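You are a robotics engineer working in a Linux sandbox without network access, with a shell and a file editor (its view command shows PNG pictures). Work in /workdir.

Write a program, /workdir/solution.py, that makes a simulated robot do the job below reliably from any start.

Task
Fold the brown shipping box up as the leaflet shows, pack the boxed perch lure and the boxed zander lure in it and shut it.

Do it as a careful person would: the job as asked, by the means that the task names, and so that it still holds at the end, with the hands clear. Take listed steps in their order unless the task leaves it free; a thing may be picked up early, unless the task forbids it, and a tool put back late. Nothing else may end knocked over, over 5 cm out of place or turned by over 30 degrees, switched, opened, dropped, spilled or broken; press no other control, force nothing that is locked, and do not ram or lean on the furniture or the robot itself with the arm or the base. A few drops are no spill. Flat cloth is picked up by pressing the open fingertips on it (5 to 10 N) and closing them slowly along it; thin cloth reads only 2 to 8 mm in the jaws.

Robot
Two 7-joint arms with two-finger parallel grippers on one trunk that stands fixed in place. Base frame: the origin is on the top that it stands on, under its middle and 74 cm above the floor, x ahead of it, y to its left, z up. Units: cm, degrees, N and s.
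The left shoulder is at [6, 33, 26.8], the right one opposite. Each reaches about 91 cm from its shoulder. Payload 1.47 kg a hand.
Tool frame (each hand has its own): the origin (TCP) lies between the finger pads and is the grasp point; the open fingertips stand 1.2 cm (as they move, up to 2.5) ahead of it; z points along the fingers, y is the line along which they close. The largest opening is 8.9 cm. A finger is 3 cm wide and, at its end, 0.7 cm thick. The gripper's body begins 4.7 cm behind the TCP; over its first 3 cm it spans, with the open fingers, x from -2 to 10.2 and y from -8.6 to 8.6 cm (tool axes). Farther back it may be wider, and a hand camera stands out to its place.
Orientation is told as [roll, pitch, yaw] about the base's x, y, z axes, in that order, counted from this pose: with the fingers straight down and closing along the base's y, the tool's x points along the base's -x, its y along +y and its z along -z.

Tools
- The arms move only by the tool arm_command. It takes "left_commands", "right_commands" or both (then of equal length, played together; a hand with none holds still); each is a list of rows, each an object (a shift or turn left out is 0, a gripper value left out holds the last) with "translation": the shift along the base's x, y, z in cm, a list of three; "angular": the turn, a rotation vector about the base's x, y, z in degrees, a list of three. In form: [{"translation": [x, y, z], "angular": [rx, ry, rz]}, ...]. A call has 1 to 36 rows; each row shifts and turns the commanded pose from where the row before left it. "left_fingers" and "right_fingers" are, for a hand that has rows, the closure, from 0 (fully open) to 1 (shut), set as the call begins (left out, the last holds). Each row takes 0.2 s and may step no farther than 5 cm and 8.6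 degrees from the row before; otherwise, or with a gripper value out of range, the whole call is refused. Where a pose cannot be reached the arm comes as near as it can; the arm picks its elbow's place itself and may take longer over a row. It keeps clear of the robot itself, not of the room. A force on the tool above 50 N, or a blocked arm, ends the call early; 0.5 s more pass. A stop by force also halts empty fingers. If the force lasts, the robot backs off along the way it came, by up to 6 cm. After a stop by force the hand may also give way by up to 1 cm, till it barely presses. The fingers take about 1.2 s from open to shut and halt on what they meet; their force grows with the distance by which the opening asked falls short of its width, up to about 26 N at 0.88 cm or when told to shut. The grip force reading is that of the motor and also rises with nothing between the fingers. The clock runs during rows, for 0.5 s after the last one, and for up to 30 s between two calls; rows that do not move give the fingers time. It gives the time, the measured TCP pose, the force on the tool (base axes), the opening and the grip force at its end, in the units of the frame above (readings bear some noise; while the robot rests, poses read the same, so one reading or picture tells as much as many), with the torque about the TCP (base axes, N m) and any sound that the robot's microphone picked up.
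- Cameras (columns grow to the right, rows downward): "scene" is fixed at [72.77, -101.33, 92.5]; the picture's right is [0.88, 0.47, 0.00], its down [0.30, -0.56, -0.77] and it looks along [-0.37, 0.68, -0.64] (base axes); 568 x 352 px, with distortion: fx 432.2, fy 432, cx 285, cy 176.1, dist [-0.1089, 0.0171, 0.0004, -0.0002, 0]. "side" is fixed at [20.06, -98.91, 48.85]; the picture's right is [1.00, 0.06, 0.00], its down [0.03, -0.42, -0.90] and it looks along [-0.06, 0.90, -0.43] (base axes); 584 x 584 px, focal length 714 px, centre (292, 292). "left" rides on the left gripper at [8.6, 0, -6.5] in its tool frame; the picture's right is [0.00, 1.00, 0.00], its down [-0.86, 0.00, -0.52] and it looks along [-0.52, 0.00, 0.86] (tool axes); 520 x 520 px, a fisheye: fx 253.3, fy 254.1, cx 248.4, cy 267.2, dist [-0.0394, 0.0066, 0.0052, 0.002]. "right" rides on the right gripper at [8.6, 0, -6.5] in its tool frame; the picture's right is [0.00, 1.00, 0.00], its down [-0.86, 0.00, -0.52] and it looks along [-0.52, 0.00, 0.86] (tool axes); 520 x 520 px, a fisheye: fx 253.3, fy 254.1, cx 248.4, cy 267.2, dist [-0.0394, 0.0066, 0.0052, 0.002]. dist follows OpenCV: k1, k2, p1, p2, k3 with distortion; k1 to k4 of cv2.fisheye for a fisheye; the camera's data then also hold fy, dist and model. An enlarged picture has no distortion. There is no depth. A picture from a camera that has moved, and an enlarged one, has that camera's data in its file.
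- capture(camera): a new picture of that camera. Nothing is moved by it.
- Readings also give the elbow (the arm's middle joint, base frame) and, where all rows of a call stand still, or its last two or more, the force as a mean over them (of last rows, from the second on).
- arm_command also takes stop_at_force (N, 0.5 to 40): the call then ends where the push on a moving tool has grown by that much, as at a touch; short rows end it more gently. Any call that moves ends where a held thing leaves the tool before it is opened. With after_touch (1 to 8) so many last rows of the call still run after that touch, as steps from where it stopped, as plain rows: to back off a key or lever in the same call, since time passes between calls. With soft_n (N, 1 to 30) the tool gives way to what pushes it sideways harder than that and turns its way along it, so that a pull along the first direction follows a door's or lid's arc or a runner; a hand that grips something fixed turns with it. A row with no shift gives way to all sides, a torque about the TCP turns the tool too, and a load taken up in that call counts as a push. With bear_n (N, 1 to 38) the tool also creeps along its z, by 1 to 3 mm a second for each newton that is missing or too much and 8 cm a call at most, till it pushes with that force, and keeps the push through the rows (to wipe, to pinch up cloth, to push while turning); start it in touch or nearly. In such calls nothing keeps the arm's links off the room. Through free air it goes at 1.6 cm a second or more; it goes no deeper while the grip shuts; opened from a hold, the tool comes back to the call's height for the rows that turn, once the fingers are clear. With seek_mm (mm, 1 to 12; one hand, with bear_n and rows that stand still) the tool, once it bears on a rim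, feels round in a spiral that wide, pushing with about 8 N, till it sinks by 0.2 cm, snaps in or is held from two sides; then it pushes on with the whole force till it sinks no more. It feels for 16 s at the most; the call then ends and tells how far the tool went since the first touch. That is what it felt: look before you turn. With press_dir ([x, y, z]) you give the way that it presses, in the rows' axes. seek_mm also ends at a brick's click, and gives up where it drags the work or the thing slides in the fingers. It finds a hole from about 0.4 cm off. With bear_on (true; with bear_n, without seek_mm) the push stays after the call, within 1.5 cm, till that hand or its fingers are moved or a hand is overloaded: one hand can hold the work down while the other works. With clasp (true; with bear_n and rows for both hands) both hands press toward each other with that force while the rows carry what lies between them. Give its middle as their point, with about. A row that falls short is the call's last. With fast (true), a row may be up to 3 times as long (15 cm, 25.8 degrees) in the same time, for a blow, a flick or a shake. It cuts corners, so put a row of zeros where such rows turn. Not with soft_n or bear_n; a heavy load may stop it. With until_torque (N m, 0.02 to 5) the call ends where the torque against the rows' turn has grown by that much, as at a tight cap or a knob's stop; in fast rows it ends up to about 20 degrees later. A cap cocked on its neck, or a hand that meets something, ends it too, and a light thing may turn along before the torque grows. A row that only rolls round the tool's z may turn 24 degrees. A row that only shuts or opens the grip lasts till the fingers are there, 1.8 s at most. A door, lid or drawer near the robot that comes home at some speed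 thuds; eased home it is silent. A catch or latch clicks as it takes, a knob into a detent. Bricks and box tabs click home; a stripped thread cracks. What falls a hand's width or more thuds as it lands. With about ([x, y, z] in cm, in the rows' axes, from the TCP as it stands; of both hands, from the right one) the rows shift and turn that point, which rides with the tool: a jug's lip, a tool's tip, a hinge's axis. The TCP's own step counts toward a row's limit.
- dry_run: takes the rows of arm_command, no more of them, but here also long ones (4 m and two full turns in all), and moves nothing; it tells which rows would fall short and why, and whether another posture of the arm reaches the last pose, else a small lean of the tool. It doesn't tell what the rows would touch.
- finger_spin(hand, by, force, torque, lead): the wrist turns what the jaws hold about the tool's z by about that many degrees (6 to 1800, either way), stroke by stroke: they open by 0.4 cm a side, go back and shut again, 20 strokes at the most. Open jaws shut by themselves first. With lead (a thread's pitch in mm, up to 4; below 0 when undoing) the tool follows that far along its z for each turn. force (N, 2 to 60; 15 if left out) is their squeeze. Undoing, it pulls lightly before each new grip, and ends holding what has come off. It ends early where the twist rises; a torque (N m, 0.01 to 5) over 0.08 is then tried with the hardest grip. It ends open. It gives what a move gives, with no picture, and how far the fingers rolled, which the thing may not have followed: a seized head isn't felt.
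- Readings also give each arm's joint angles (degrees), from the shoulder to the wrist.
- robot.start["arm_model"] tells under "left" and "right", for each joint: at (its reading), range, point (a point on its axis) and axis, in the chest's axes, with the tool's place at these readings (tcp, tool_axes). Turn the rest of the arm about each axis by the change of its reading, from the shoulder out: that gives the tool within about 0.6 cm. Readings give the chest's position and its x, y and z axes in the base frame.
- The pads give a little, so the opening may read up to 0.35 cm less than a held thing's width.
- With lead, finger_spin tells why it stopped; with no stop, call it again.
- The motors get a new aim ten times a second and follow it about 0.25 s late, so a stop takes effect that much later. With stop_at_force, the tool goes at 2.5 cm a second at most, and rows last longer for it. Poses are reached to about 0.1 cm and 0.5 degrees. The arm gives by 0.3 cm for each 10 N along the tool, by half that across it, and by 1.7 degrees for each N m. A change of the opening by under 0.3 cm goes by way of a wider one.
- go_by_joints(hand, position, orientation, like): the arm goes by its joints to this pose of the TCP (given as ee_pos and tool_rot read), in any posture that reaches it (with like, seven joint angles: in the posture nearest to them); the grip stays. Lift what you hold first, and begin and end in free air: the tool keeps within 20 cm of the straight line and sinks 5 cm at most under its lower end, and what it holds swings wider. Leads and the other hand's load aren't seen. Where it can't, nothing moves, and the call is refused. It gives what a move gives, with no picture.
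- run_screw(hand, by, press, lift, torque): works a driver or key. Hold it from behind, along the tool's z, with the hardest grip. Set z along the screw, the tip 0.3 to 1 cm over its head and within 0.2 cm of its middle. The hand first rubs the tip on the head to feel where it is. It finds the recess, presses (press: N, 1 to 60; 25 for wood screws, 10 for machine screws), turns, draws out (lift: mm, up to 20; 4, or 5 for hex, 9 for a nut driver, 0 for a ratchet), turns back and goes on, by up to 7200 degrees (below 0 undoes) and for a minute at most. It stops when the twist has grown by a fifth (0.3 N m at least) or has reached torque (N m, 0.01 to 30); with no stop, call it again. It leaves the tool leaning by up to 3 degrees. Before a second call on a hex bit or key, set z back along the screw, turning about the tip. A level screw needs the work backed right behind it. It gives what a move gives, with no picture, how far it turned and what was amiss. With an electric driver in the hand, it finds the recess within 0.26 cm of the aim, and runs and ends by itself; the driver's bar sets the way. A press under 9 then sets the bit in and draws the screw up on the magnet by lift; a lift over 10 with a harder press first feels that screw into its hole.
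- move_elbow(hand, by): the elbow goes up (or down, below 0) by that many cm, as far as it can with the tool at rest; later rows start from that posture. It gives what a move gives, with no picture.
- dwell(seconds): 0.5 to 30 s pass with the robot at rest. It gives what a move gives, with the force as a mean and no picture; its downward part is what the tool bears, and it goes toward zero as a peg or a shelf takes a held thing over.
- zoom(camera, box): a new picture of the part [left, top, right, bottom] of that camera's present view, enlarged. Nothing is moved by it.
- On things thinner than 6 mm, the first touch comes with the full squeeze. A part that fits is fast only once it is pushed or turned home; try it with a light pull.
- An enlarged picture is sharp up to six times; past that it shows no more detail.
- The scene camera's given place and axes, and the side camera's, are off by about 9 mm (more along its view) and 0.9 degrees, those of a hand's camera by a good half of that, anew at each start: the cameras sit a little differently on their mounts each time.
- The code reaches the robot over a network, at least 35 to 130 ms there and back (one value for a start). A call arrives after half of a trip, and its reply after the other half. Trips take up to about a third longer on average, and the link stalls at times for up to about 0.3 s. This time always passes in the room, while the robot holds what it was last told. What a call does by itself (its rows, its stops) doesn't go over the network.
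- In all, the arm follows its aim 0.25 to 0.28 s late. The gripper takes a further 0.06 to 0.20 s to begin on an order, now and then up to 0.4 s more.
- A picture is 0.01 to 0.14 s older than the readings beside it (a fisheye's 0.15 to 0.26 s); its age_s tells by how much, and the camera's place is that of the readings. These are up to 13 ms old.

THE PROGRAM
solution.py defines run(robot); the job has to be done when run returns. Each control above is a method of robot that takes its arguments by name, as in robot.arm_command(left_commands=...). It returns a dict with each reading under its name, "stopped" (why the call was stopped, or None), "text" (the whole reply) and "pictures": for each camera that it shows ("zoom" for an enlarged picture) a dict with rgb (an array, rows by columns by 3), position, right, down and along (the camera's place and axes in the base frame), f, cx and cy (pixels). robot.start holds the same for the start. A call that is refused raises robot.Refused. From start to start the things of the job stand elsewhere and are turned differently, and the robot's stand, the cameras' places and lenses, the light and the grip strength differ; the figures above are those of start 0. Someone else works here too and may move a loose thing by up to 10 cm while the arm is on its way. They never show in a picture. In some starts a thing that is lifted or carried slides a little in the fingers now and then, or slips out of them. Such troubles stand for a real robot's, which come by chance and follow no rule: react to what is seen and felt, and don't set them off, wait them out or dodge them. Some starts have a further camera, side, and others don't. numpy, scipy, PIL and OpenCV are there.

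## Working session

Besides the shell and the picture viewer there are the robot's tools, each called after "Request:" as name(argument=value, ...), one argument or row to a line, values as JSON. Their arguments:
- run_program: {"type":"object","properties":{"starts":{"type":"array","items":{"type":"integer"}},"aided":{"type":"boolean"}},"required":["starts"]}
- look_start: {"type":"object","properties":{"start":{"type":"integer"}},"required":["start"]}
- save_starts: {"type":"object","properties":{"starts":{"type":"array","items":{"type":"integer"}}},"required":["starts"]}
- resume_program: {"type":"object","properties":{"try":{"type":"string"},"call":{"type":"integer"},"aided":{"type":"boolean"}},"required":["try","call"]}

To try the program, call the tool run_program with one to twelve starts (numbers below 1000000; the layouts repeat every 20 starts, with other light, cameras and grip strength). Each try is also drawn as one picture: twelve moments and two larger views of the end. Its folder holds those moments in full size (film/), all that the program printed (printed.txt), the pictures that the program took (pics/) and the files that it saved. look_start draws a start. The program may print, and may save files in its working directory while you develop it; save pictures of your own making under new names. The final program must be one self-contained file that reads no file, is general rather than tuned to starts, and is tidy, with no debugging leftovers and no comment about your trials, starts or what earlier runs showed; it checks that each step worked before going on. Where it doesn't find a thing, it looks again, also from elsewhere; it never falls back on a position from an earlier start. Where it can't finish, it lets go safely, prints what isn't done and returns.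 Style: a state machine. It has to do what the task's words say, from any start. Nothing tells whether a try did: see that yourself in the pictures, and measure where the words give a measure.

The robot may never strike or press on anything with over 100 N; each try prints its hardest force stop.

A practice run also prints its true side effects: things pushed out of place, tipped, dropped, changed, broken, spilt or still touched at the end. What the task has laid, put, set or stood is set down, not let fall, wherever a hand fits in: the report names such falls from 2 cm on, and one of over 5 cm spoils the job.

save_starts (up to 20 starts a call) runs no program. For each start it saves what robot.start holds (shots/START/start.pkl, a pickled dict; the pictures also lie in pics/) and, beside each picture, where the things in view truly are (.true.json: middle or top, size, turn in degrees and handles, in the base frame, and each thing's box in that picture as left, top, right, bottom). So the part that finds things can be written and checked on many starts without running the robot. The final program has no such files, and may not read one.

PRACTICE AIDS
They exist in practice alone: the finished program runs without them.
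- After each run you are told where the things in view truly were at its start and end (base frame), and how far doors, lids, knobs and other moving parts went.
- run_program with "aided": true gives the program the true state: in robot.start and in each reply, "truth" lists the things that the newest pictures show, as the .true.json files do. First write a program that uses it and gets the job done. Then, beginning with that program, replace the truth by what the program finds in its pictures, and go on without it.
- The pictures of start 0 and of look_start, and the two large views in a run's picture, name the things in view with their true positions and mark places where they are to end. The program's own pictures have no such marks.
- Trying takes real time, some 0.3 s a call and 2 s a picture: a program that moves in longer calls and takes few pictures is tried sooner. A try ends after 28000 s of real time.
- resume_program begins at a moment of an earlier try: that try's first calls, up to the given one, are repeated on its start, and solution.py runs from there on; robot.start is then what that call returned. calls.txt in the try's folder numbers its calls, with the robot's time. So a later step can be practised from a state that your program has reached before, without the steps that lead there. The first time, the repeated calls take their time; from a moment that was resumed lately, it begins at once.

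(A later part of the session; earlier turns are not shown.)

```bash
cd /workdir/dev/src; cat g*.py
```

```text
# ---------------------------------------------------------------- how each step is done
# A recipe tells a crew its poses in the axes of the thing worked on. It is rehearsed first and then played.

WORKER, HELPER = 'worker', 'helper'
WALL = 6.1
GRIP_DEPTH = 1.4
DRAG_SHARE = 0.7


def backed(pose, distance=12):
    return pose @ shift(-distance * Z)


def beside(hinge, out, tilt=0):
    """Poses of an upright finger with a corner of its tip `r` out from a hinge and `z` above the table."""
    return lambda r, z, lean=0, corner=-1: finger(hinge + r * out + z * Z, out, lean, corner, tilt)


def on_panel(angle, reach):
    """Where the underside of a folded panel is, `reach` from its hinge: (out, up)."""
    c, s = cos_sin(angle)
    return reach * c + 0.15 * s, 0.15 + reach * s - 0.15 * c


def holding(x, y, camera, lean=np.zeros(3)):
    """A finger that holds the card down at (x, y); `lean` is a level vector as long as the hand's angle from upright."""
    point = vec(x, y, 0.3)
    return turn(np.cross(Z, unit(lean)), length(lean), point) @ finger(point, camera)


def lift_by_edge(crew, at, out, width, start, preload, tighten):
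    """Presses a fingertip against a panel's edge and takes it up along its arc till it is steep enough to be pushed."""
    r, rise = width * vec(*cos_sin(max(start, 0)))
    crew.lower(WORKER, at(r + 0.8, 0.6))
    crew.work(at(r + 0.8, -0.9), step=0.1, stop_at_force=2)
    table = -0.9 + crew.shortfall()[2]
    r -= 0.2
    for _ in range(5):
        crew.work(at(r, table - 0.03), step=0.2, rest=2)
        missing = preload - crew.push(out)
        if missing < 1.5:
            break
        r -= np.clip(missing / 25, 0.1, 0.5)
    radius, first = math.hypot(r, rise), math.atan2(rise, r)
    angles = np.degrees(first + np.r_[0.21:2.6:0.21, 2.85:radius:0.33] / radius)
    arc = [on_panel(angle, radius - tighten * angle / 56) for angle in angles[angles < 56]]
    crew.work(*[at(r, table - rise + z) for r, z in arc])


def crease(crew, panel, hinge, out, width, top, force, holder, tilt):
    """Raises a panel and bends it on to `top` degrees; the card springs back by some two fifths of that."""
    at, start, reach = beside(hinge, out, tilt), crew.angle(panel), 0.7 * width
    crew.begin(at(width + 1.5, 10), backed(holder))
    crew.hold(holder, force)
    if start < 35:
        lift_by_edge(crew, at, out, width, start, preload=12, tighten=0.3)
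    else:
        crew.lower(WORKER, at(width + 0.5, reach))
    arc = [at(*on_panel(angle, reach), 8 * (angle - 90) / (top - 90)) for angle in np.linspace(90, top, 8)]
    crew.work(at(0.45 * width, reach + 0.1), at(0.25 * width, reach), *arc, step=0.6)
    crew.wait(4)
    crew.work(*arc[-2::-1], at(1, reach), at(2.5, 5), at(2.5, 9), at(-1, 13), step=1.5)
    crew.let_up(holder)


def fold_ear(crew, u, v, holder, spin):
    """Sweeps an ear inward, then sets its side upright again."""
    def side(r, z):
        return beside(9.4 * u * X, u * X)(r, z) @ turn(Z, spin)

    def at(x, y, z=0.7):
        return finger(vec(u * x, v * (y + 0.63), z), u * X, tilt=-22 * u * v) @ turn(Z, spin)

    def behind(angle):
        along, inward = on_panel(angle, 4.3)
        return at(9.55 - inward - PAD, 6.3 + along)

    crew.begin(at(16.5, 9.5, 9), backed(holder))
    crew.hold(holder, 22)
    crew.lower(WORKER, at(16.5, 9.5))
    crew.work(at(12, 10.2), at(10, 10.4), at(8.2, 9.9), at(6.8, 8.6), *map(behind, np.linspace(90, 154, 7)), step=1)
    crew.wait(4)
    crew.work(*map(behind, np.linspace(140, 80, 5)), at(4.5, 8.5, 9), side(2.5, 10), side(2.5, 4), step=1.4)
    crew.work(side(-0.3, 4), step=1, rest=6)
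    crew.work(side(2, 4), side(3, 12), step=1.5)
    crew.let_up(holder)


def roll_front(crew, u, holder):
    """Raises the front wall and rolls the inner wall over the ears, till its tabs wedge on the floor."""
    at = beside(vec(u, -6.65, 0), -Y)

    def rolling(angle):
        reach, lean = (np.interp(angle, (0, 45, 90, 120, 150), values) for values in ((4, 3.2, 4.2, 5, 5.75), (0, 0, 30, 27, 13)))
        c, s = cos_sin(angle)
        gap = 0.15 + PAD * abs(cos_sin(lean + angle - 90)[1])
        return at(-0.7 - reach * s + gap * c, 6.25 + reach * c + gap * s, lean, corner=0)

    crew.begin(at(14.3, 10), backed(holder))
    crew.hold(holder, 34)
    lift_by_edge(crew, at, -Y, 12.8, crew.angle('front wall'), preload=8.5, tighten=0.15)
    crew.work(at(6.3, 9.8), at(4.5, 9.5), at(3, 10), at(0.1, 10), step=0.6, rest=2)
    crew.work(*map(rolling, np.linspace(0, 150, 21)), step=0.5, angle=4, rest=2)
    crew.work(at(-3.1, 0.65, 8, 1), step=0.3, angle=3)
    # The tabs rub on the floor, and the box yields to the push as far as the holding hand does.
    crew.work(at(-2.5, 0.7, 6, 1), at(-1.8, 1.1, 2, 1), at(-0.5, 1.4, 0, 1), at(0.2, 1.5, 0, 1), step=0.12, rest=2)
    for more in (0.3, 0.6, 0.9):
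        r = -crew.yielded()[1]
        crew.work(at(r + more, 1.6, 0, 1), step=0.1, rest=2)
        crew.work(at(r - 2.1, 1.55, 0, 1), step=0.15, rest=3)
        if not crew.resisted(Y, 1.3):
            break
    crew.work(at(r - 3, 2.5, 6, 1), at(r - 3, 7.5, 6, 1), at(0, 9.5, corner=0), step=1)
    crew.let_up(holder)


def fold_front(crew, u, way, holder):
    """Rolls the front wall in, squeezes its inner wall upright between the jaws and presses the tabs into their slots."""
    def at(x, z):
        return finger(vec(x, -6.3, z), way * X)

    if crew.angle('inner wall') < 80:
        roll_front(crew, u, holder)
    else:
        crew.begin(at(u, 9.5))
    for x in (u, 0, -u):
        crew.work(at(x, 9.5), opening=6.5)
        crew.lower(WORKER, at(x, 1))
        crew.pinch(at(x, 1), 0.6, 1.3)
        crew.work(at(x, 1), opening=3, rest=2)
        crew.work(at(x, 8))
        crew.work(at(x, 7), opening=0, rest=3)
        crew.work(at(x, 5.8), step=0.15, rest=3)
        crew.work(at(x, 9.5))
        if crew.clicked():
            break
    crew.work(at(x, 13))


def raise_back(crew, u, holder):
    """Takes the lid by a wing and swings it up with the back wall; the wing pivots a little between the pads."""
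    start = max(crew.angle('back wall'), 0)

    def at(angle, back=0):
        pinch = apply(turn(X, angle, vec(0, 6.65, 0.15)), vec((8.97 * u, 18.9, 3.3)))[0]
        return backed(finger(pinch, -Y, 0.75 * angle - 20), back - 1.8)

    crew.begin(at(start, 11), backed(holder), opening=2.6)
    crew.hold(holder, 22)
    crew.lower(WORKER, at(start))
    crew.pinch(at(start), 0.1, 0.8)
    crew.work(*map(at, np.linspace(start, 88, 22)))
    crew.wait(4)
    crew.work(*map(at, np.linspace(88, 52, 8)))
    crew.work(at(52), opening=2.6, rest=3)
    crew.work(at(52, 12))
    crew.let_up(holder)


def shut_lid(crew, tilt):
    """One hand backs the front wall while the other brings the lid over; the first then tucks the flap in and presses."""
    def front(y, z, lean):
        return finger(vec(0, y, z), -Y, lean, corner=-1, tilt=-0.4 * tilt, opening=3)

    def under(wall, lid, lean, reach=3.8):
        y, z = WALL * vec(*cos_sin(wall)) + on_panel(wall + lid, reach)
        return finger(vec(0, 6.65 + y, z), Y, lean, corner=-1, tilt=tilt)

    def over(lid):
        return under(90, lid, max(28 - 0.4 * lid, 0))

    def on_flap(lid, flap, reach, gap=0):
        y, z = 12.25 * vec(*cos_sin(90 + lid)) + on_panel(90 + lid + flap, reach)
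        return front(6.65 + y - gap, WALL + z, 5)

    low, flap = min(crew.angle('back wall'), 45) - 11, crew.angle('flap')
    crew.begin(shift(vec(0, 3, 10)) @ under(low, 0, 42, 14), front(-8.5, 12, 25), opening=0, helper_opening=3)
    crew.lower(HELPER, front(-8, 4.8, 25))
    crew.move({HELPER: [front(-6.85, 4.8, 25)]}, step=0.5)
    crew.work(under(low, 0, 42, 14), under(low + 2, 0, 42, 10.5), step=1.5)
    crew.work(under(45, 0, 42, 10.5), under(55, 0, 42, 9.5), under(65, 0, 42, 7), under(75, 1, 38, 4.5),
              under(83, 2, 33), under(90, 3, 28), step=0.8, rest=2)
    crew.work(*map(over, np.linspace(6, 60, 17)), step=0.3, rest=8)
    crew.move({HELPER: [front(-10, 5.5, 22), front(-10, 11, 12), on_flap(60, flap - 15, 4.2, 1), on_flap(60, flap, 4.2)]},
              step=1.5, angle=5, rest=2)
    tuck = [(60, 88, 4.1), (60, 98, 3.9), (60, 110, 3.7), (63, 110, 3.5), (66, 109, 3.3), (70, 106, 3), (73, 103, 2.7)]
    crew.move({WORKER: [over(lid) for lid, _, _ in tuck] + [over(77)], HELPER: [on_flap(*each) for each in tuck]}, step=0.2, rest=2)
    crew.move({HELPER: [front(-6.6, 7.6, 8), front(-6.6, 12.5, 8), front(-4.4, 12.5, 8)]}, step=1)
    crew.move({HELPER: [front(-4.4, 9, 8)]}, step=0.4, rest=2)
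    crew.work(shift(vec(0, 2, 6)) @ over(77), shift(vec(0, 4, 10)) @ over(77), step=1)
    crew.move({HELPER: [front(-4.4, 6.3, 8)]}, step=0.2)
    crew.wait(4)
    crew.move({HELPER: [front(-4.4, 7.3, 8)]}, step=0.2)
    crew.move({HELPER: [front(-6, 16, 8)]}, step=1.5)


def case_grip(way, slant):
    """The grip across a case's middle, with the camera one `way` along it and the hand slanting along it."""
    return finger(vec(0, 0, CASE[2] - GRIP_DEPTH + abs(slant) / 55), way * X, slant, opening=CASE[1])


def pick_case(crew, way, slant):
    grip = case_grip(way, slant)
    crew.begin(backed(grip, 9), opening=6.8)
    crew.lower(WORKER, grip)
    crew.pinch(grip, CASE[1] - 0.6, CASE[1] + 0.6)
    crew.work(backed(grip, 5), step=1)


def put_case(crew, way, edge, lean, slant=0, slid=0):
    """Sets a case down on its back edge, the hand leaning clear of the front wall or of the case before it."""
    def at(y, z, lean=lean):
        return shift(vec(-slid, y, z)) @ turn(X, -lean) @ shift(-CASE[1] / 2 * Y) @ case_grip(way, slant)

    ahead = 0.4 * (edge > 3)
    crew.begin(at(edge - ahead, 9, 0))
    crew.work(at(edge - ahead, 7.5), angle=4)
    crew.lower(WORKER, at(edge - ahead, 4))
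    crew.work(at(edge - ahead, 1.4), at(edge, 0.9), at(edge, -0.5), step=0.15, stop_at_force=2)
    down = shift(crew.shortfall()) @ at(edge, -0.5)
    crew.work(down, opening=CASE[1] + 0.8, rest=4)
    crew.work(backed(down, 3), step=0.5)
    crew.work(backed(down, 8), at(edge, 14, 0))


def slide_box(crew, grip, way):
    """Takes the box by a raised wall and slides it over the table through the poses of `way`."""
    crew.begin(backed(grip, 9), opening=3.6)
    crew.lower(WORKER, grip)
    crew.pinch(grip, 0.1, 1.3)
    crew.work(*way @ grip, step=1.6, angle=6, rest=2)
    crew.work(way[-1] @ grip, opening=3.6, rest=3)
    crew.work(way[-1] @ backed(grip, 11))


def drag_blank(crew, press, offset):
    """Draws the flat blank along under a fingertip, which gains on it as it goes."""
    end = shift(offset / DRAG_SHARE) @ press
    crew.begin(backed(press))
    crew.lower(WORKER, backed(press, 0.9))
    crew.land(WORKER, press, 8)
    crew.stands_on(end)
    crew.work(end, step=0.6, bear_n=8)
    crew.work(backed(end, 16))


def stand_by(crew, pose, helper=None):
    crew.begin(*[pose, helper][:1 + (helper is not None)], opening=WIDEST, helper_opening=WIDEST)


@dataclass
class Step:
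    """A step, the recipes that can do it and the angles that it should leave.

    It is done when the angles are within `limits` and its `sound` was heard; `states` are the angles that a try may leave.
    """
    name: str
    recipes: list
    leaves: dict = field(default_factory=dict)
    limits: dict = field(default_factory=dict)
    states: list = ()
    sound: str = ''
    lure: str = None
    hands: tuple = tuple(SIDE)


def swept(panel, low=0, step=5):
    return [{panel: angle} for angle in range(low, 111, step)]


def sideways_creases(u, y, **details):
    """Ways to crease a panel at the box's side, with the hands leaning apart or alike to suit where the arms come from."""
    ways = [(holding(-5 * u, y, -u * X, -10 * u * X), 0)]
    for v in (1, -1):
        ways += [(holding(-2.5 * u, y, -v * Y, 14 * v * Y), 15 * u * v), (holding(-4.2 * u, y, -v * Y, -14 * v * Y), 15 * u * v),
                 (holding(-4.2 * u, y, -v * Y, 14 * v * Y), 0)]
    return [partial(crease, out=u * X, holder=holder, tilt=tilt, **details) for holder, tilt in ways]


def side_step(side, u):
    panel = f'{side} side'
    recipes = sideways_creases(u, 0, panel=panel, hinge=9.4 * u * X, width=WALL, top=158, force=22)
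    return Step(f'raise the {panel}', recipes, {panel: 88, **{f'{side} {end} ear': -24 for end in ALONG}}, {panel: (78, 110)}, swept(panel))


def ear_step(side, end):
    panel, u, v = f'{side} {end} ear', ACROSS[side], ALONG[end]
    ways = [(holding(-5 * u, 0, -u * X, -10 * u * X), 0), (holding(-5.3 * u, -1.3 * v, -u * X, vec(-2 * u, 12 * v, 0)), 0),
            (holding(-3 * u, -10.5 * v, v * Y), 180), (holding(3 * u, -10.5 * v, -v * Y, -14 * v * Y), 180)]
    recipes = [partial(fold_ear, u=u, v=v, holder=holder, spin=spin) for holder, spin in ways]
    return Step(f'fold the {panel} in', recipes, {panel: 87}, {panel: (75, 110)}, swept(panel, -30))


def front_step():
    recipes = [partial(fold_front, u=u, way=way, holder=holder) for u in (1, -1) for way in (1, -1)
               for holder in (holding(-1.5 * u, 3.2, Y, vec(-8 * u, 12, 0)), holding(-u, 4, -u * X, 20 * Y))]
    leaves = {'front wall': 90, 'wall top': 82, 'inner wall': 98}
    states = [{'front wall': wall, 'wall top': curl, 'inner wall': curl} for wall in range(0, 78, 7) for curl in range(0, 61, 12)]
    return Step('fold the front wall', recipes, leaves, {'front wall': (80, 100), 'inner wall': (80, 120)}, [leaves, *states], 'click')


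def wing_step(side, u):
    panel = f'{side} wing'
    recipes = sideways_creases(u, 20, panel=panel, hinge=vec(8.97 * u, 20.85, 0), width=5.28, top=162, force=26)
    return Step(f'crease the {panel}', recipes, {panel: 92}, {panel: (80, 115)}, swept(panel))


def flap_step():
    recipes = [partial(crease, panel='flap', hinge=vec(-2 * u, 25.05, 0), out=Y, width=5.25, top=138, force=30, holder=holder, tilt=0)
               for u in (1, -1) for holder in (holding(0.5 * u, 16.5, u * X, -18 * Y), holding(0, 16.5, -Y, -22 * Y))]
    return Step('crease the flap', recipes, {'flap': 77}, {'flap': (60, 115)}, swept('flap'))


def back_step():
    recipes = [partial(raise_back, u=u, holder=holder) for u in (1, -1)
               for holder in (holding(-3 * u, -2, -Y, vec(-6 * u, -6, 0)), holding(-3 * u, -2, Y, -8 * Y), holding(-3.5 * u, -2, Y, vec(-2 * u, 10, 0)))]
    return Step('raise the back wall', recipes, {'back wall': 39}, {'back wall': (28, 110)}, swept('back wall', step=3))


def pack_step(lure, edge, lean):
    return Step(f'pack the {lure} lure', [partial(put_case, way=way, edge=edge, lean=lean) for way in (1, -1)], lure=lure)


def shut_step():
    leaves = {'back wall': 89, 'lid': 91, 'flap': 88}
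    states = [{'back wall': wall, 'lid': lid, 'flap': 80} for wall in range(34, 95, 5) for lid in range(0, 85, 6)]
    return Step('shut the lid', [partial(shut_lid, tilt=tilt) for tilt in (0, 20, -20)], leaves,
                {'lid': (84, 100), 'back wall': (80, 98)}, [leaves, *states])


def stages():
    """The job's stages in their order; the steps within a stage may come in any order."""
    return [[side_step(side, u) for side, u in ACROSS.items()],
            [ear_step(side, end) for side in ACROSS for end in ALONG],
            [front_step()],
            [*(wing_step(side, u) for side, u in ACROSS.items()), flap_step()],
            [back_step()],
            [pack_step('perch', 0.2, 20)],
            [pack_step('zander', 5.5, 15)],
            [shut_step()]]
```

```bash
cd /workdir/dev/src; cat h*.py
```

```text
# ---------------------------------------------------------------- planning

# The room that a plan leaves, in cm: the least that is reckoned with, what a flipped wrist counts as, and what is liked.
ENOUGH, FLIPPED, ROOMY = 0.7, 1.2, 1.25


class Rehearsal:
    """A crew that only notes the poses that a recipe goes through and the spots that need the table under them."""

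    def __init__(self, thing):
        self.thing, self.moments, self.spots = thing, [], []

    def angle(self, panel):
        return self.thing.angles.get(panel, 0)

    def begin(self, *poses, opening=0, helper_opening=0):
        self.moments, self.openings = [np.array(poses)], (opening, helper_opening if len(poses) > 1 else WIDEST)

    def move(self, ways, **_):
        self.moments += side_by_side([ways.get(role, [pose]) for role, pose in zip((WORKER, HELPER), self.moments[-1])])

    def work(self, *poses, opening=None, **options):
        return self.move({WORKER: poses}, opening=None if opening is None else {WORKER: opening}, **options)

    def lower(self, role, pose):
        if self.move({role: [pose]}, step=1, stop_at_force=6):
            raise Setback('a hand met something on its way down')

    def hold(self, pose, force):
        self.lower(HELPER, backed(pose, 0.9))
        self.land(HELPER, pose, force)
        self.stands_on(pose)

    def land(self, role, pose, force):
        self.move({role: [pose]})

    def pinch(self, pose, thinnest, thickest):
        self.work(pose, opening=0, rest=4)

    def let_up(self, pose):
        self.move({HELPER: [backed(pose)]})

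    def stands_on(self, pose):
        self.spots.append(position(backed(pose, -tip_ahead(0))))

    def wait(self, seconds):
        pass

    def push(self, direction):
        return np.inf

    def resisted(self, direction, force):
        return False

    def clicked(self):
        return True

    def shortfall(self):
        return np.zeros(3)

    yielded = shortfall


def rehearse(recipe, thing):
    rehearsal = Rehearsal(thing)
    recipe(rehearsal)
    rehearsal.moments = thinned(filled_in(rehearsal.moments * (1 + (len(rehearsal.moments) == 1)), 2, 6), 2, 6)
    return rehearsal


@dataclass
class Plan:
    """A recipe with its hands (worker first) and, for each, the posture, pose and opening to begin with."""
    recipe: object
    hands: tuple
    joints: tuple
    poses: tuple
    openings: tuple
    ways: np.ndarray
    score: float


class Planner:
    """Finds hands and postures for a recipe, and places where the box leaves room for the next steps."""
    STYLES = vec((0, 1), (18, 1), (36, 1), (12, -1), (36, -1))

    def __init__(self, hands, room):
        self.hands, self.room = hands, room
        self.posts = np.minimum(stand_distance(MAP), stand_distance(MAP + 10 * Z))
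        self.failed, self.shunned = [], {hand: np.zeros((0, 7)) for hand in SIDE}
        self.places, self.known = None, {}

    def lay_grid(self, yaw):
        """The places that the box may be brought to; what is found out about them is kept."""
        self.places, self.known = block(range(3, 46, 3), range(-27, 28, 3), yaw + np.arange(0, 360, 10)), {}

    def shun(self, hand, joints):
        """Notes a posture from which the robot would not follow a plan."""
        self.shunned[hand] = np.vstack([self.shunned[hand], joints])

    def arm_room(self, hand, joints, picking=False):
        balls = arm_balls(hand, joints)
        return np.min([joint_room(joints), own_room(balls), self.room.clearance(balls, picking)], 0), balls

    def support(self, poses, spots):
        return (-on_map(self.room.off_table, apply(poses, vec(*spots))) - 2).min(-1) if spots else np.full(poses.shape[:-2], 9.)

    def parking(self, hand):
        """Postures out of the way, with the camera on the middle of the table."""
        poses = np.array([finger(vec(x, y * SIDE[hand], z), unit(vec(ahead, SIDE[hand], 0)))
                          for x, y, z, ahead in ((36, 29, 26, 0.5), (36, 33, 33, -1), (44, 32, 33, 0.5), (30, 33, 52, 0.5))])
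        joints = np.concatenate([joints_for(hand, poses, swivel, 1) for swivel in (15, 40)])
        return joints[self.arm_room(hand, joints)[0] > 0]

    def cast(self, recipes, thing, workers=tuple(SIDE), needed=0.):
        """The best plan for the recipes with the thing where it lies, or None; earlier recipes are preferred."""
        best = None
        for rank, recipe in enumerate(recipes):
            rehearsal = rehearse(recipe, thing)
            ways = (thing.pose @ rehearsal.moments).swapaxes(0, 1)
            if best and best.score > 5 or self.support(thing.pose, rehearsal.spots) < needed:
                continue
            for worker in workers:
                hands = (worker, OTHER[worker])
                second = self.tracks(hands[1], ways[1] if len(ways) > 1 else None, False, needed)
                first = self.tracks(worker, ways[0], thing.shape is CARD, needed) if second else []
                for (joints, balls, merit), (others, other_balls, other_merit) in itertools.product(first, second):
                    room = mutual_room(balls, other_balls, len(ways) > 1).min()
                    score = min(room, 3) + merit + other_merit - 0.1 * rank
                    if room > needed and (best is None or score > best.score):
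                        poses = (ways[0, 0], ways[1, 0] if len(ways) > 1 else tool_pose(hands[1], others))
                        best = Plan(recipe, hands, (joints, others), poses, rehearsal.openings, ways, score)
        return best

    def plan(self, step, box, needed=0.):
        return self.cast(step.recipes, box, step.hands, needed) if self.suits(step, box, box.place) else None

    def tracks(self, hand, way, picking, needed):
        """The first postures from which a hand gets through a way (or stands by), each with its balls along it and a merit."""
        joints = self.parking(hand) if way is None else postures(hand, way[0])
        joints = joints[(self.arm_room(hand, joints)[0] > needed) & (length(joints[:, None] - self.shunned[hand]) > 12).all(1)]
        if not len(joints):
            return []
        joints = joints[:, None] if way is None else follow(hand, joints, way)
        room, balls = self.arm_room(hand, joints, picking)
        room, first = np.minimum(room, wrist_room(joints)).min(1), joints[:, 0]
        room = np.minimum(room, np.where(first[:, 5] > 0, 3, FLIPPED))
        merit = room - (first[:, 5] < 0) - length(first - self.hands.joints(hand)) / 200
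        return list(zip(first[room > needed], balls[room > needed], merit[room > needed]))

    def sweep(self, hand, way, poses):
        """Roughly, for each style of posture and each pose of the box: the room that an arm has on a way, and its balls."""
        style, pose = np.indices((len(self.STYLES), len(poses))).reshape(2, -1)
        room, live = np.where(self.STYLES[style, 1] > 0, 3, FLIPPED), np.arange(len(pose))
        balls, before = np.zeros((len(pose), len(way), len(BALLS), 3), np.float32), np.full((len(pose), 7), np.nan)
        for n, tool in enumerate(way):
            if n and np.allclose(tool, way[n - 1]):
                balls[live, n] = balls[live, n - 1]
                continue
            joints = joints_for(hand, poses[pose[live]] @ tool, *self.STYLES[style[live]].T)
            steady = ~(np.abs(joints - before[live]) > 90).any(1)
            before[live], room[live] = joints, np.min([room[live], joint_room(joints) * steady, wrist_room(joints)], 0)
            live = live[room[live] > ENOUGH]
            own, balls[live, n] = self.arm_room(hand, before[live])
            room[live] = np.minimum(room[live], own)
            live = live[room[live] > ENOUGH]
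        return room.reshape(len(self.STYLES), -1), balls.reshape(len(self.STYLES), len(poses), *balls.shape[1:])

    def estimate(self, name, recipes, box, numbers, workers=tuple(SIDE)):
        """Roughly, the room (up to 3 cm) that the best of the recipes leaves with the box at these places of the grid."""
        known = self.known.setdefault((name, *workers), np.full(len(self.places), np.nan))
        new = numbers[np.isnan(known[numbers])]
        best, poses = np.full(len(new), ENOUGH), placed(self.places[new])
        for recipe, worker in itertools.product(recipes if len(new) else [], workers):
            rehearsal = rehearse(recipe, box)
            ways = thinned(rehearsal.moments, 7, 25).swapaxes(0, 1)
            room, live, balls = self.support(poses, rehearsal.spots)[None], np.arange(len(new)), None
            for hand, way in list(zip((worker, OTHER[worker]), ways))[::-1]:
                hopeful = (room.max(0) > best[live]) & (best[live] < 2)
                room, live, others = room[:, hopeful], live[hopeful], None if balls is None else balls[:, hopeful]
                if not len(live):
                    break
                own, balls = self.sweep(hand, way, poses[live])
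                room = np.minimum(room[:, None], own)
                if others is not None:
                    a, b, n = np.nonzero(room > best[live])
                    room[a, b, n] = np.minimum(room[a, b, n], mutual_room(others[a, n], balls[b, n], True).min(-1))
                room = room.max(0)
            best[live] = np.maximum(best[live], room.max(0))
        known[new] = best * (best > ENOUGH)
        return known[numbers]

    def box_room(self, box, places):
        """How clear the box is of everything at each place, and how far its flat parts reach under the robot's feet."""
        local, poses = box.shape.surface(box.angles, 3.5)[0], placed(places)
        points, now = apply(poses, local), apply(box.pose, local)
        posts = on_map(self.posts, points)
        room = np.minimum(on_map(np.minimum(self.room.tall, self.room.low), points) - 1.5, np.where(local[:, 2] > 1, posts - 2, 9))
        room = np.minimum(room, on_map(self.room.walls, points) - min(on_map(self.room.walls, now).min(), 2)).min(1)
        return np.minimum(room, self.support(poses, [(0, 7, 0), (-3, -2, 0), (3, -2, 0)]) - 1), np.maximum(0.5 - posts.min(1), 0)

    def suits(self, step, box, places):
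        """Whether at each place the panels that the step raises are free of the robot's feet, and it has not failed there twice."""
        before, after = (BLANK.surface(angles, 3.5)[0] for angles in (box.angles, {**box.angles, **step.leaves}))
        raised = np.concatenate([before, after])[np.tile(length(after - before) > 1, 2)]
        free = on_map(self.posts, apply(placed(places), raised)).min(-1, initial=9) > 1
        near = [(length((places - place)[..., :2]) < 4) & (np.abs(wrap((places - place)[..., 2])) < 15)
                for name, place in self.failed if name == step.name]
        return free & (np.sum(near, 0) < 2)

    def gains(self, stages, box, numbers, needed):
        """For these places of the grid, how many of the next steps seem to fit there, with a little extra for spare room."""
        gain, live = np.zeros(len(numbers)), np.arange(len(numbers))
        for stage in stages:
            rooms = np.zeros((len(stage), len(live)))
            for room, step in zip(rooms, stage):
                suited = self.suits(step, box, self.places[numbers[live]])
                room[suited] = self.estimate(step.name, step.recipes, box, numbers[live[suited]], step.hands)
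            gain[live] += ((rooms > needed) * (0.55 + 0.15 * rooms)).sum(0)
            live = live[(rooms > needed).all(0)]
            box = box.changed(**{panel: angle for step in stage for panel, angle in step.leaves.items()})
            if not len(live):
                break
        return gain

    def relocation(self, stages, box, needed):
        """A plan that takes the box toward a place with room for the next steps, where it leaves it and whether that is the goal."""
        grips = {panel: [finger(vec(x, y, 3.1), way * along) for way in (1, -1)] for panel, x, y, along in
                 (('inner wall', 0, -6.3, X), ('right side', 9.4, 0, Y), ('left side', -9.4, 0, Y)) if 75 < box.angles.get(panel, 0) < 105}
        if not grips and np.abs(wrap(self.places[:, 2] - box.place[2])).min() > 2:
            self.lay_grid(box.place[2])
        places = self.places
        start = np.argmin(length(wrap(places - box.place)))
        room, under = self.box_room(box, places)
        passable = room > min(room[start], 0) - 0.3
        if grips:
            passable[passable] = np.max([self.estimate(panel, [partial(stand_by, pose=grip) for grip in poses], box, np.flatnonzero(passable))
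                                         for panel, poses in grips.items()], 0) > 0
        else:
            passable &= places[:, 2] == places[start, 2]
        toll = 1 + np.maximum(3 - room, 0) ** 2 / 2 + under
        passable[start] = True
        costs, _ = cheapest_ways(places, np.where(passable, toll, np.inf), start)
        goals = np.flatnonzero(np.isfinite(costs) & (room > 0) & (length(wrap(places - box.place)) > 1))
        gains = self.gains(stages, box, goals, needed + 0.3)
        for goal in goals[np.argsort(0.006 * costs[goals] + 0.3 * under[goals] - gains - 100 * (gains > 0))][:min(40, (gains > 0).sum())]:
            if not any(self.plan(step, box.changed(places[goal]), max(needed, 0.5)) for step in stages[0]):
                continue
            for _ in range(4):
                costs, before = cheapest_ways(places, np.where(passable, toll, np.inf), start)
                if not np.isfinite(costs[goal]):
                    break
                way = [goal]
                while way[0] != start and before[way[0]] != start:
                    way.insert(0, before[way[0]])
                for count in sorted({math.ceil(min(len(way), 99 if grips else 4) * share) for share in (1, 0.8, 0.6, 0.45, 0.3, 0.15)})[::-1]:
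                    plan = self.cast(self.shoves(box, places[way[:count]], grips), box)
                    if plan:
                        return plan, places[way[count - 1]], count == len(way)
                passable[way[0]] = way[0] == start
        return None

    @staticmethod
    def shoves(box, places, grips):
        """The recipes that take the box through these places."""
        way = np.linalg.inv(box.pose) @ placed(places)
        if grips:
            return [partial(slide_box, grip=grip, way=way) for poses in grips.values() for grip in poses]
        offset = position(way[-1])
        return [partial(drag_blank, press=finger(vec(x, y, 0.3) - offset * (1 / DRAG_SHARE - 1) / 2, out), offset=offset)
                for x, y in ((0, 0), (0, 10), (0, -10), (9, 0), (-9, 0), (0, 19)) for out in (X, Y, -X, -Y)]


def cheapest_ways(places, toll, start):
    """Dijkstra's search over a grid of places that wraps round in yaw; a toll per place weighs the way through it."""
    shape = [len(np.unique(axis)) for axis in places.T]
    numbers = np.pad(np.arange(len(places)).reshape(shape), ((1, 1), (1, 1), (0, 0)), mode='edge')
    here = np.arange(len(places))
    pairs = np.unique(np.concatenate([np.column_stack([here, np.roll(numbers, step, (0, 1, 2))[1:-1, 1:-1].ravel()])
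                                      for step in itertools.product((-1, 0, 1), repeat=3)]), axis=0)
    a, b = pairs[np.isfinite(toll[pairs]).all(1) & (pairs[:, 0] != pairs[:, 1])].T
    weights = length(wrap(places[a] - places[b]) * (1, 1, 0.2)) * (toll[a] + toll[b]) / 2
    return dijkstra(sparse.csr_matrix((weights, (a, b)), (len(places),) * 2), indices=start, return_predecessors=True)
```

```bash
cd /workdir/dev/src; cat i*.py
```

```text
# ---------------------------------------------------------------- the job

class Crew(Rehearsal):
    """Plays a recipe with the robot's hands."""

    def __init__(self, job, plan, thing):
        super().__init__(thing)
        self.job, self.hands = job, job.hands
        self.hand = dict(zip((WORKER, HELPER), plan.hands))
        self.asked = self.held_at = None

    def begin(self, *poses, **openings):
        self.move({role: [pose] for role, pose in zip(self.hand, poses)}, step=1.5)

    def move(self, ways, opening=None, **options):
        self.asked = next(iter(ways.values()))[-1]
        return self.hands.move({self.hand[role]: self.thing.pose @ np.array(way) for role, way in ways.items()},
                               opening={self.hand[role]: width for role, width in (opening or {}).items()}, **options)

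    def hold(self, pose, force):
        super().hold(pose, force)
        self.job.confirm(self.thing, self.hand[WORKER])
        self.held_at = position(self.hands.pose(self.hand[HELPER]))

    def land(self, role, pose, force):
        self.move({role: [backed(pose, -0.6)]}, step=0.15, stop_at_force=2)
        self.bear(role, force, rest=7, bear_on=True)
        if self.hands.force(self.hand[role])[2] < force / 2:
            raise Setback('the finger found nothing to bear on')

    def bear(self, role, force, **options):
        hand = self.hand[role]
        self.hands.move({hand: [self.hands.aim[hand]]}, bear_n=force, press_dir=[0, 0, -1], **options)

    def pinch(self, pose, thinnest, thickest):
        super().pinch(pose, thinnest, thickest)
        if not thinnest < self.hands.opening(self.hand[WORKER]) < thickest:
            raise Setback('the jaws did not close on what they should')

    def let_up(self, pose):
        self.bear(HELPER, 5, rest=4)
        super().let_up(pose)

    def wait(self, seconds):
        self.hands.wait(seconds)

    def push(self, direction):
        return self.hands.force(self.hand[WORKER]) @ self.thing.pose[:3, :3] @ direction

    def resisted(self, direction, force):
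        return self.push(direction) > force

    def clicked(self):
        return 'click' in self.hands.heard

    def yielded(self):
        """How far the holding hand has given way."""
        return (position(self.hands.pose(self.hand[HELPER])) - self.held_at) @ self.thing.pose[:3, :3]

    def shortfall(self):
        return position(np.linalg.inv(self.thing.pose) @ self.hands.aim[self.hand[WORKER]]) - position(self.asked)


TABLE = Thing('table', BOARD, np.zeros(3))
SURVEY = [((33, 19, 29), (1, 0, 0), 0), ((30, 15, 29), (-0.9, -0.44, 0), -28)]


class Job:
    """The state machine: each state is a method that returns the next one."""

    def __init__(self, robot):
        self.hands = Hands(robot)
        self.room = Room(self.hands)
        self.eyes = Eyes(self.hands, self.room)
        self.planner = Planner(self.hands, self.room)
        self.stages, self.step, self.plan = stages(), None, None
        self.box, self.board, self.arrived = None, None, False
        self.lures, self.packed = {}, set()
        self.picks, self.carrier, self.postures = None, None, {}
        self.tries, self.looks = Counter(), 0

    def run(self):
        state = self.survey
        while state:
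            try:
                state = state()
            except Setback as setback:
                print(f'Setback: {setback}.')
                for hand in setback.hands:
                    self.planner.shun(hand, self.postures[hand])
                state = self.recover
            except Stuck as reason:
                print(f'Cannot go on: {reason}.')
                state = self.finish

    def count(self, what, limit):
        self.tries[what] += 1
        if self.tries[what] > limit:
            raise Stuck(f'too many tries to {what}')

    def is_done(self, step):
        if step.lure:
            return step.lure in self.packed
        return step.sound in self.hands.heard and all(low <= self.box.angles.get(panel, 0) <= high
                                                      for panel, (low, high) in step.limits.items())

    def left_to_do(self):
        stages = [[step for step in stage if not (self.box and self.is_done(step))] for stage in self.stages]
        return [stage for stage in stages if stage]

    # ------------------------------------------------------------ states

    def survey(self):
        """Looks the table over with both hands and finds the blank, the board, the leaflet and the table's edge."""
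        self.count('survey the table', 3)
        pictures = []
        for point, out, lean in SURVEY:
            left, right = (finger(vec(*point) * (1, side, 1), unit(vec(*out) * (1, side, 1)), lean) for side in (1, -1))
            self.approach(self.planner.cast([partial(stand_by, pose=left, helper=right)], TABLE, ['left']))
            pictures += self.eyes.look()
        self.eyes.learn_table_colour(pictures)
        box = self.eyes.best(self.eyes.search(Thing('box', BLANK), pictures), pictures)
        board = box and self.eyes.best(self.eyes.search(Thing('box', BOARD), pictures, ~box.footprint(1)), pictures)
        if not board:
            raise Setback('the blank and the board were not both found')
        self.box, self.board = self.eyes.fit(box, pictures, reaches=(0.7, 0.4, 0.4, 0.3), learn=True), board
        self.lures = {name: Thing(name, CARD, board.place, BOARD_TOP) for name in ('perch', 'zander')}
        chart(self.room, self.eyes, pictures, self.box, self.board)
        self.planner.lay_grid(self.box.place[2])
        return self.choose

    def choose(self):
        """Picks the next step that can be done with the box where it is."""
        stages = self.left_to_do()
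        if not stages:
            return self.finish
        self.step = stages[0][0]
        if self.carrier:
            self.plan = self.planner.cast(self.step.recipes, self.box, [self.carrier])
            return self.put if self.plan else self.put_back
        if self.step.lure and not self.picks:
            return self.find_lure
        for needed in (0.4 if self.arrived else ROOMY, 0):
            options = [(self.planner.plan(step, self.box, needed), step) for step in stages[0]]
            self.plan, self.step = max(options, key=lambda option: option[0].score if option[0] else -np.inf)
            if self.plan:
                self.arrived = False
                return self.pick if self.step.lure else self.fold
            relocation = self.planner.relocation(stages, self.box, ROOMY * bool(needed))
            if relocation:
                return partial(self.relocate, *relocation)
        raise Stuck('there is no place for the box where the arms can do the next step')

    def relocate(self, plan, place, last):
        self.count('move the box', 30)
        self.step = None
        plan.recipe(self.prepare(plan, self.box))
        self.box.place, self.arrived = place, last
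        return self.examine

    def fold(self):
        self.count(self.step.name, 7)
        self.plan.recipe(self.prepare(self.plan, self.box))
        self.box.angles.update(self.step.leaves)
        return self.examine

    def examine(self):
        """Finds the box again and measures the panels of the step just tried."""
        pictures = self.eyes.look()
        box = self.eyes.find(self.box, pictures)
        if box is None:
            return self.look_again
        self.box = box
        if self.step and self.step.states:
            self.box, lead = self.eyes.measure(box, pictures, self.step.states)
            if self.looks < 2 and lead < (3 if self.is_done(self.step) else 8):
                self.box = box
                return self.look_again
            self.report(self.step)
        self.step, self.looks = None, 0
        return self.choose

    def look_again(self):
        self.looks += 1
        if self.looks > 8:
            raise Stuck('the box is nowhere to be seen')
        self.view(self.box)
        return self.examine

    def find_lure(self):
        """Looks where the lure was last, from one side after another, and then round the box and the board."""
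        name = self.step.lure
        self.count(f'find the {name} lure', 20)
        self.view((self.lures[name], self.lures[name], self.box, self.board)[self.looks % 4])
        self.looks += 1
        return self.check_lure

    def check_lure(self):
        """Tells whether the lure lies in the box and, if it does not, how it can be picked up."""
        lure = self.eyes.find(self.lures[self.step.lure], self.eyes.look())
        if lure is None:
            return self.find_lure
        self.lures[lure.name], self.looks = lure, 0
        if (np.abs(apply(np.linalg.inv(self.box.pose) @ lure.pose, CARD.outlines[0])) < (9.6, 7, 3.5)).all():
            self.packed.add(lure.name)
            self.report(self.step)
            return self.choose
        for slant in (0, 20, -20, 35, -35):
            picks = [partial(pick_case, way=way, slant=slant) for way in (1, -1)]
            self.step.hands = [hand for hand in SIDE if self.planner.cast(picks, lure, [hand], 0.5)]
            if self.step.hands:
                self.step.recipes, self.picks = [partial(recipe, slant=slant) for recipe in self.step.recipes], picks
                return self.choose
        raise Stuck(f'no hand reaches the {lure.name} lure')

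    def pick(self):
        self.count(self.step.name, 8)
        hand, lure = self.plan.hands[0], self.lures[self.step.lure]
        plan = self.planner.cast(self.picks, lure, [hand])
        crew = self.prepare(plan, lure)
        self.carrier = hand
        plan.recipe(crew)
        return self.choose

    def put(self):
        """Looks how far the lure has slid in the fingers, and sets it down in the box."""
        crew = self.prepare(self.plan, self.box)
        held = self.held()
        seen = self.eyes.fit(held, self.eyes.look(self.carrier), reaches=(2.5, 1.5, 0.7, 0.4))
        slid = (position(seen.pose) - position(held.pose)) @ self.box.pose[:3, 0]
        self.plan.recipe(crew, slid=np.clip(slid, -3, 3))
        self.let_go()
        return self.check_lure

    def put_back(self):
        """Sets the lure down where it came from, as the box is out of this hand's reach."""
        lure, hand = self.lures[self.step.lure], self.carrier
        plan = self.planner.cast([partial(recipe, edge=CASE[1] / 2, lean=0) for recipe in self.step.recipes], lure, [hand])
        self.approach(plan)
        plan.recipe(Crew(self, plan, lure))
        self.carrier = self.picks = None
        return self.choose

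    def recover(self):
        """Lifts the hands, notes whether a lure is still held and looks at the box anew."""
        self.count('recover', 30)
        self.hands.wait(0.5)
        if self.carrier and abs(self.hands.opening(self.carrier) - CASE[1]) > 0.4:
            self.let_go()
        self.picks = None
        self.withdraw()
        return self.examine if self.box else self.survey

    def finish(self):
        try:
            if self.carrier:
                self.step = self.left_to_do()[0][0]
                self.put_back()
            self.withdraw()
        except Setback as setback:
            print(f'The hands could not be cleared: {setback}.')
        left = [step.name for stage in self.left_to_do() for step in stage]
        print(f'Not done: {"; ".join(left)}.' if left else 'The box is folded, packed and shut.')

    # ------------------------------------------------------------ what the states share

    def report(self, step):
        print(f'{"Done" if self.is_done(step) else "Not done yet"}: {step.name}.')
        if not self.is_done(step):
            self.planner.failed.append((step.name, self.box.place))

    def held(self):
        """The lure where it would be if it sat in the fingers as gripped."""
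        pose = backed(self.hands.pose(self.carrier), -tip_ahead(CASE[1]))
        yaw = math.degrees(math.atan2(pose[1, 0], pose[0, 0]))
        return Thing(self.left_to_do()[0][0].lure, CARD, vec(*pose[:2, 3], yaw), pose[2, 3] - CASE[2] + GRIP_DEPTH)

    def let_go(self):
        """Notes that the lure has left the hand, under which it is to be looked for."""
        lure = self.held()
        self.lures[lure.name] = replace(lure, level=0.3)
        self.carrier = self.picks = None

    def withdraw(self):
        for hand in SIDE:
            pose = self.hands.aim[hand] = self.hands.pose(hand)
            if hand != self.carrier and 0.15 < self.hands.opening(hand) < CASE[1] + 0.4:
                self.hands.open({hand: self.hands.opening(hand) + 2})
            for _ in range(8 * (pose[2, 3] < 16)):
                with suppress(OutOfReach):
                    self.hands.move({hand: [shift((17 - pose[2, 3]) * Z) @ pose]}, step=1.2)
                    break

    def view(self, thing):
        """Brings a hand's camera over a thing, each time from another side."""
        self.tries['views'] += 1
        workers = [hand for hand in SIDE if hand != self.carrier]
        for offsets, turned in itertools.product(((2, -5), (9, -13)), (0, 45, -45, 90)):
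            outs = [turn(Z, 70 * self.tries['views'] + turned + side)[:3, 0] for side in (0, 180)]
            recipes = [partial(stand_by, pose=finger(offset * out + 20 * Z, out)) for offset in offsets for out in outs]
            plan = self.planner.cast(recipes, thing, workers, 0.5)
            if plan:
                return self.approach(plan)
        raise Setback('no hand can be brought to look there')

    def confirm(self, thing, *cameras):
        """Takes a last look before a thing is touched."""
        pictures = self.eyes.look(*cameras)
        found = self.eyes.find(thing, pictures)
        if found is None and cameras and self.eyes.quality(thing, pictures)[1] < 25:
            return
        if found is None:
            raise Setback(f'the {thing.name} is not to be seen')
        change = wrap(found.place - thing.place)
        distance = length(change * (1, 1, 0.3))
        thing.place, thing.level = thing.place + change * (0.6 if distance < 0.6 else 1), found.level
        if distance > 2:
            raise Setback(f'the {thing.name} has moved')

    def prepare(self, plan, thing):
        """Brings the hands to where a plan begins, checks that it can be played and gives the crew to play it."""
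        self.approach(plan)
        self.hands.check_reach(dict(zip(plan.hands, plan.ways)))
        self.confirm(thing)
        return Crew(self, plan, thing)

    def approach(self, plan):
        """Takes both hands to where a plan begins, one after the other, parking them first if they are in each other's way."""
        if plan is None:
            raise Setback('the arms cannot reach there')
        self.postures = dict(zip(plan.hands, plan.joints))
        widths = {hand: width for hand, width in zip(plan.hands, plan.openings) if hand != self.carrier}
        goals = [(hand, joints, pose) for hand, joints, pose in zip(plan.hands, plan.joints, plan.poses)]
        parks = [(hand, joints, None) for hand in SIDE if hand != self.carrier for joints in self.planner.parking(hand)[::2]]
        detours = [[]] + [[park] for park in parks] + [[a, b] for a, b in itertools.permutations(parks, 2) if a[0] != b[0]]
        for detour, order in itertools.product(detours, (goals, goals[::-1])):
            at, legs = {hand: self.hands.joints(hand) for hand in SIDE}, []
            for n, (hand, joints, pose) in enumerate(detour + order):
                clearance = partial(self.clearance, hand, at[OTHER[hand]])
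                if np.abs(joints - at[hand]).max() < 1.5:
                    continue
                if n <= len(detour) and mutual_room(arm_balls(hand, joints), arm_balls(OTHER[hand], at[OTHER[hand]]), False) < 0:
                    break
                waypoints = hand == self.carrier and route(at[hand], joints, partial(clearance, gently=True)) or route(at[hand], joints, clearance)
                if waypoints is None:
                    break
                legs.append((hand, waypoints, pose))
                at[hand] = joints
            else:
                self.hands.open({hand: min(width, self.hands.opening(hand)) for hand, width in widths.items()})
                for leg in legs:
                    travel(self.hands, *leg)
                return self.hands.open(widths)
        raise Setback('no free way was found for the arms')

    def clearance(self, hand, other_joints, joints, gently=False):
        """How clear an arm on its way is of the room, the table, the other arm and the box.

        A lure that is carried `gently` stays low, level and over the table.
        """
        room, balls = self.planner.arm_room(hand, joints)
        low, radius, tool = balls[..., WRIST_AND_HAND, :], RADIUS[WRIST_AND_HAND], tool_pose(hand, joints)
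        if hand == self.carrier:
            low = np.concatenate([low, apply(tool, vec((5.5, 0, 2), (-5.5, 0, 2)))], -2)
            radius = np.r_[radius, 2, 2]
        gaps = low[..., 2] - 3.5
        if self.box:
            gaps = np.minimum(gaps, cKDTree(apply(self.box.pose, BLANK.surface(self.box.angles)[0])).query(low)[0] - 1)
        rooms = [room, (gaps - radius).min(-1), mutual_room(balls, arm_balls(OTHER[hand], other_joints), False)]
        if gently:
            rooms += [20 - tool[..., 2, 3], 20 * (-0.9 - tool[..., 2, 2]), -3 - on_map(self.room.off_table, position(tool))]
        return np.stack(rooms, -1)


def run(robot):
    Job(robot).run()
```

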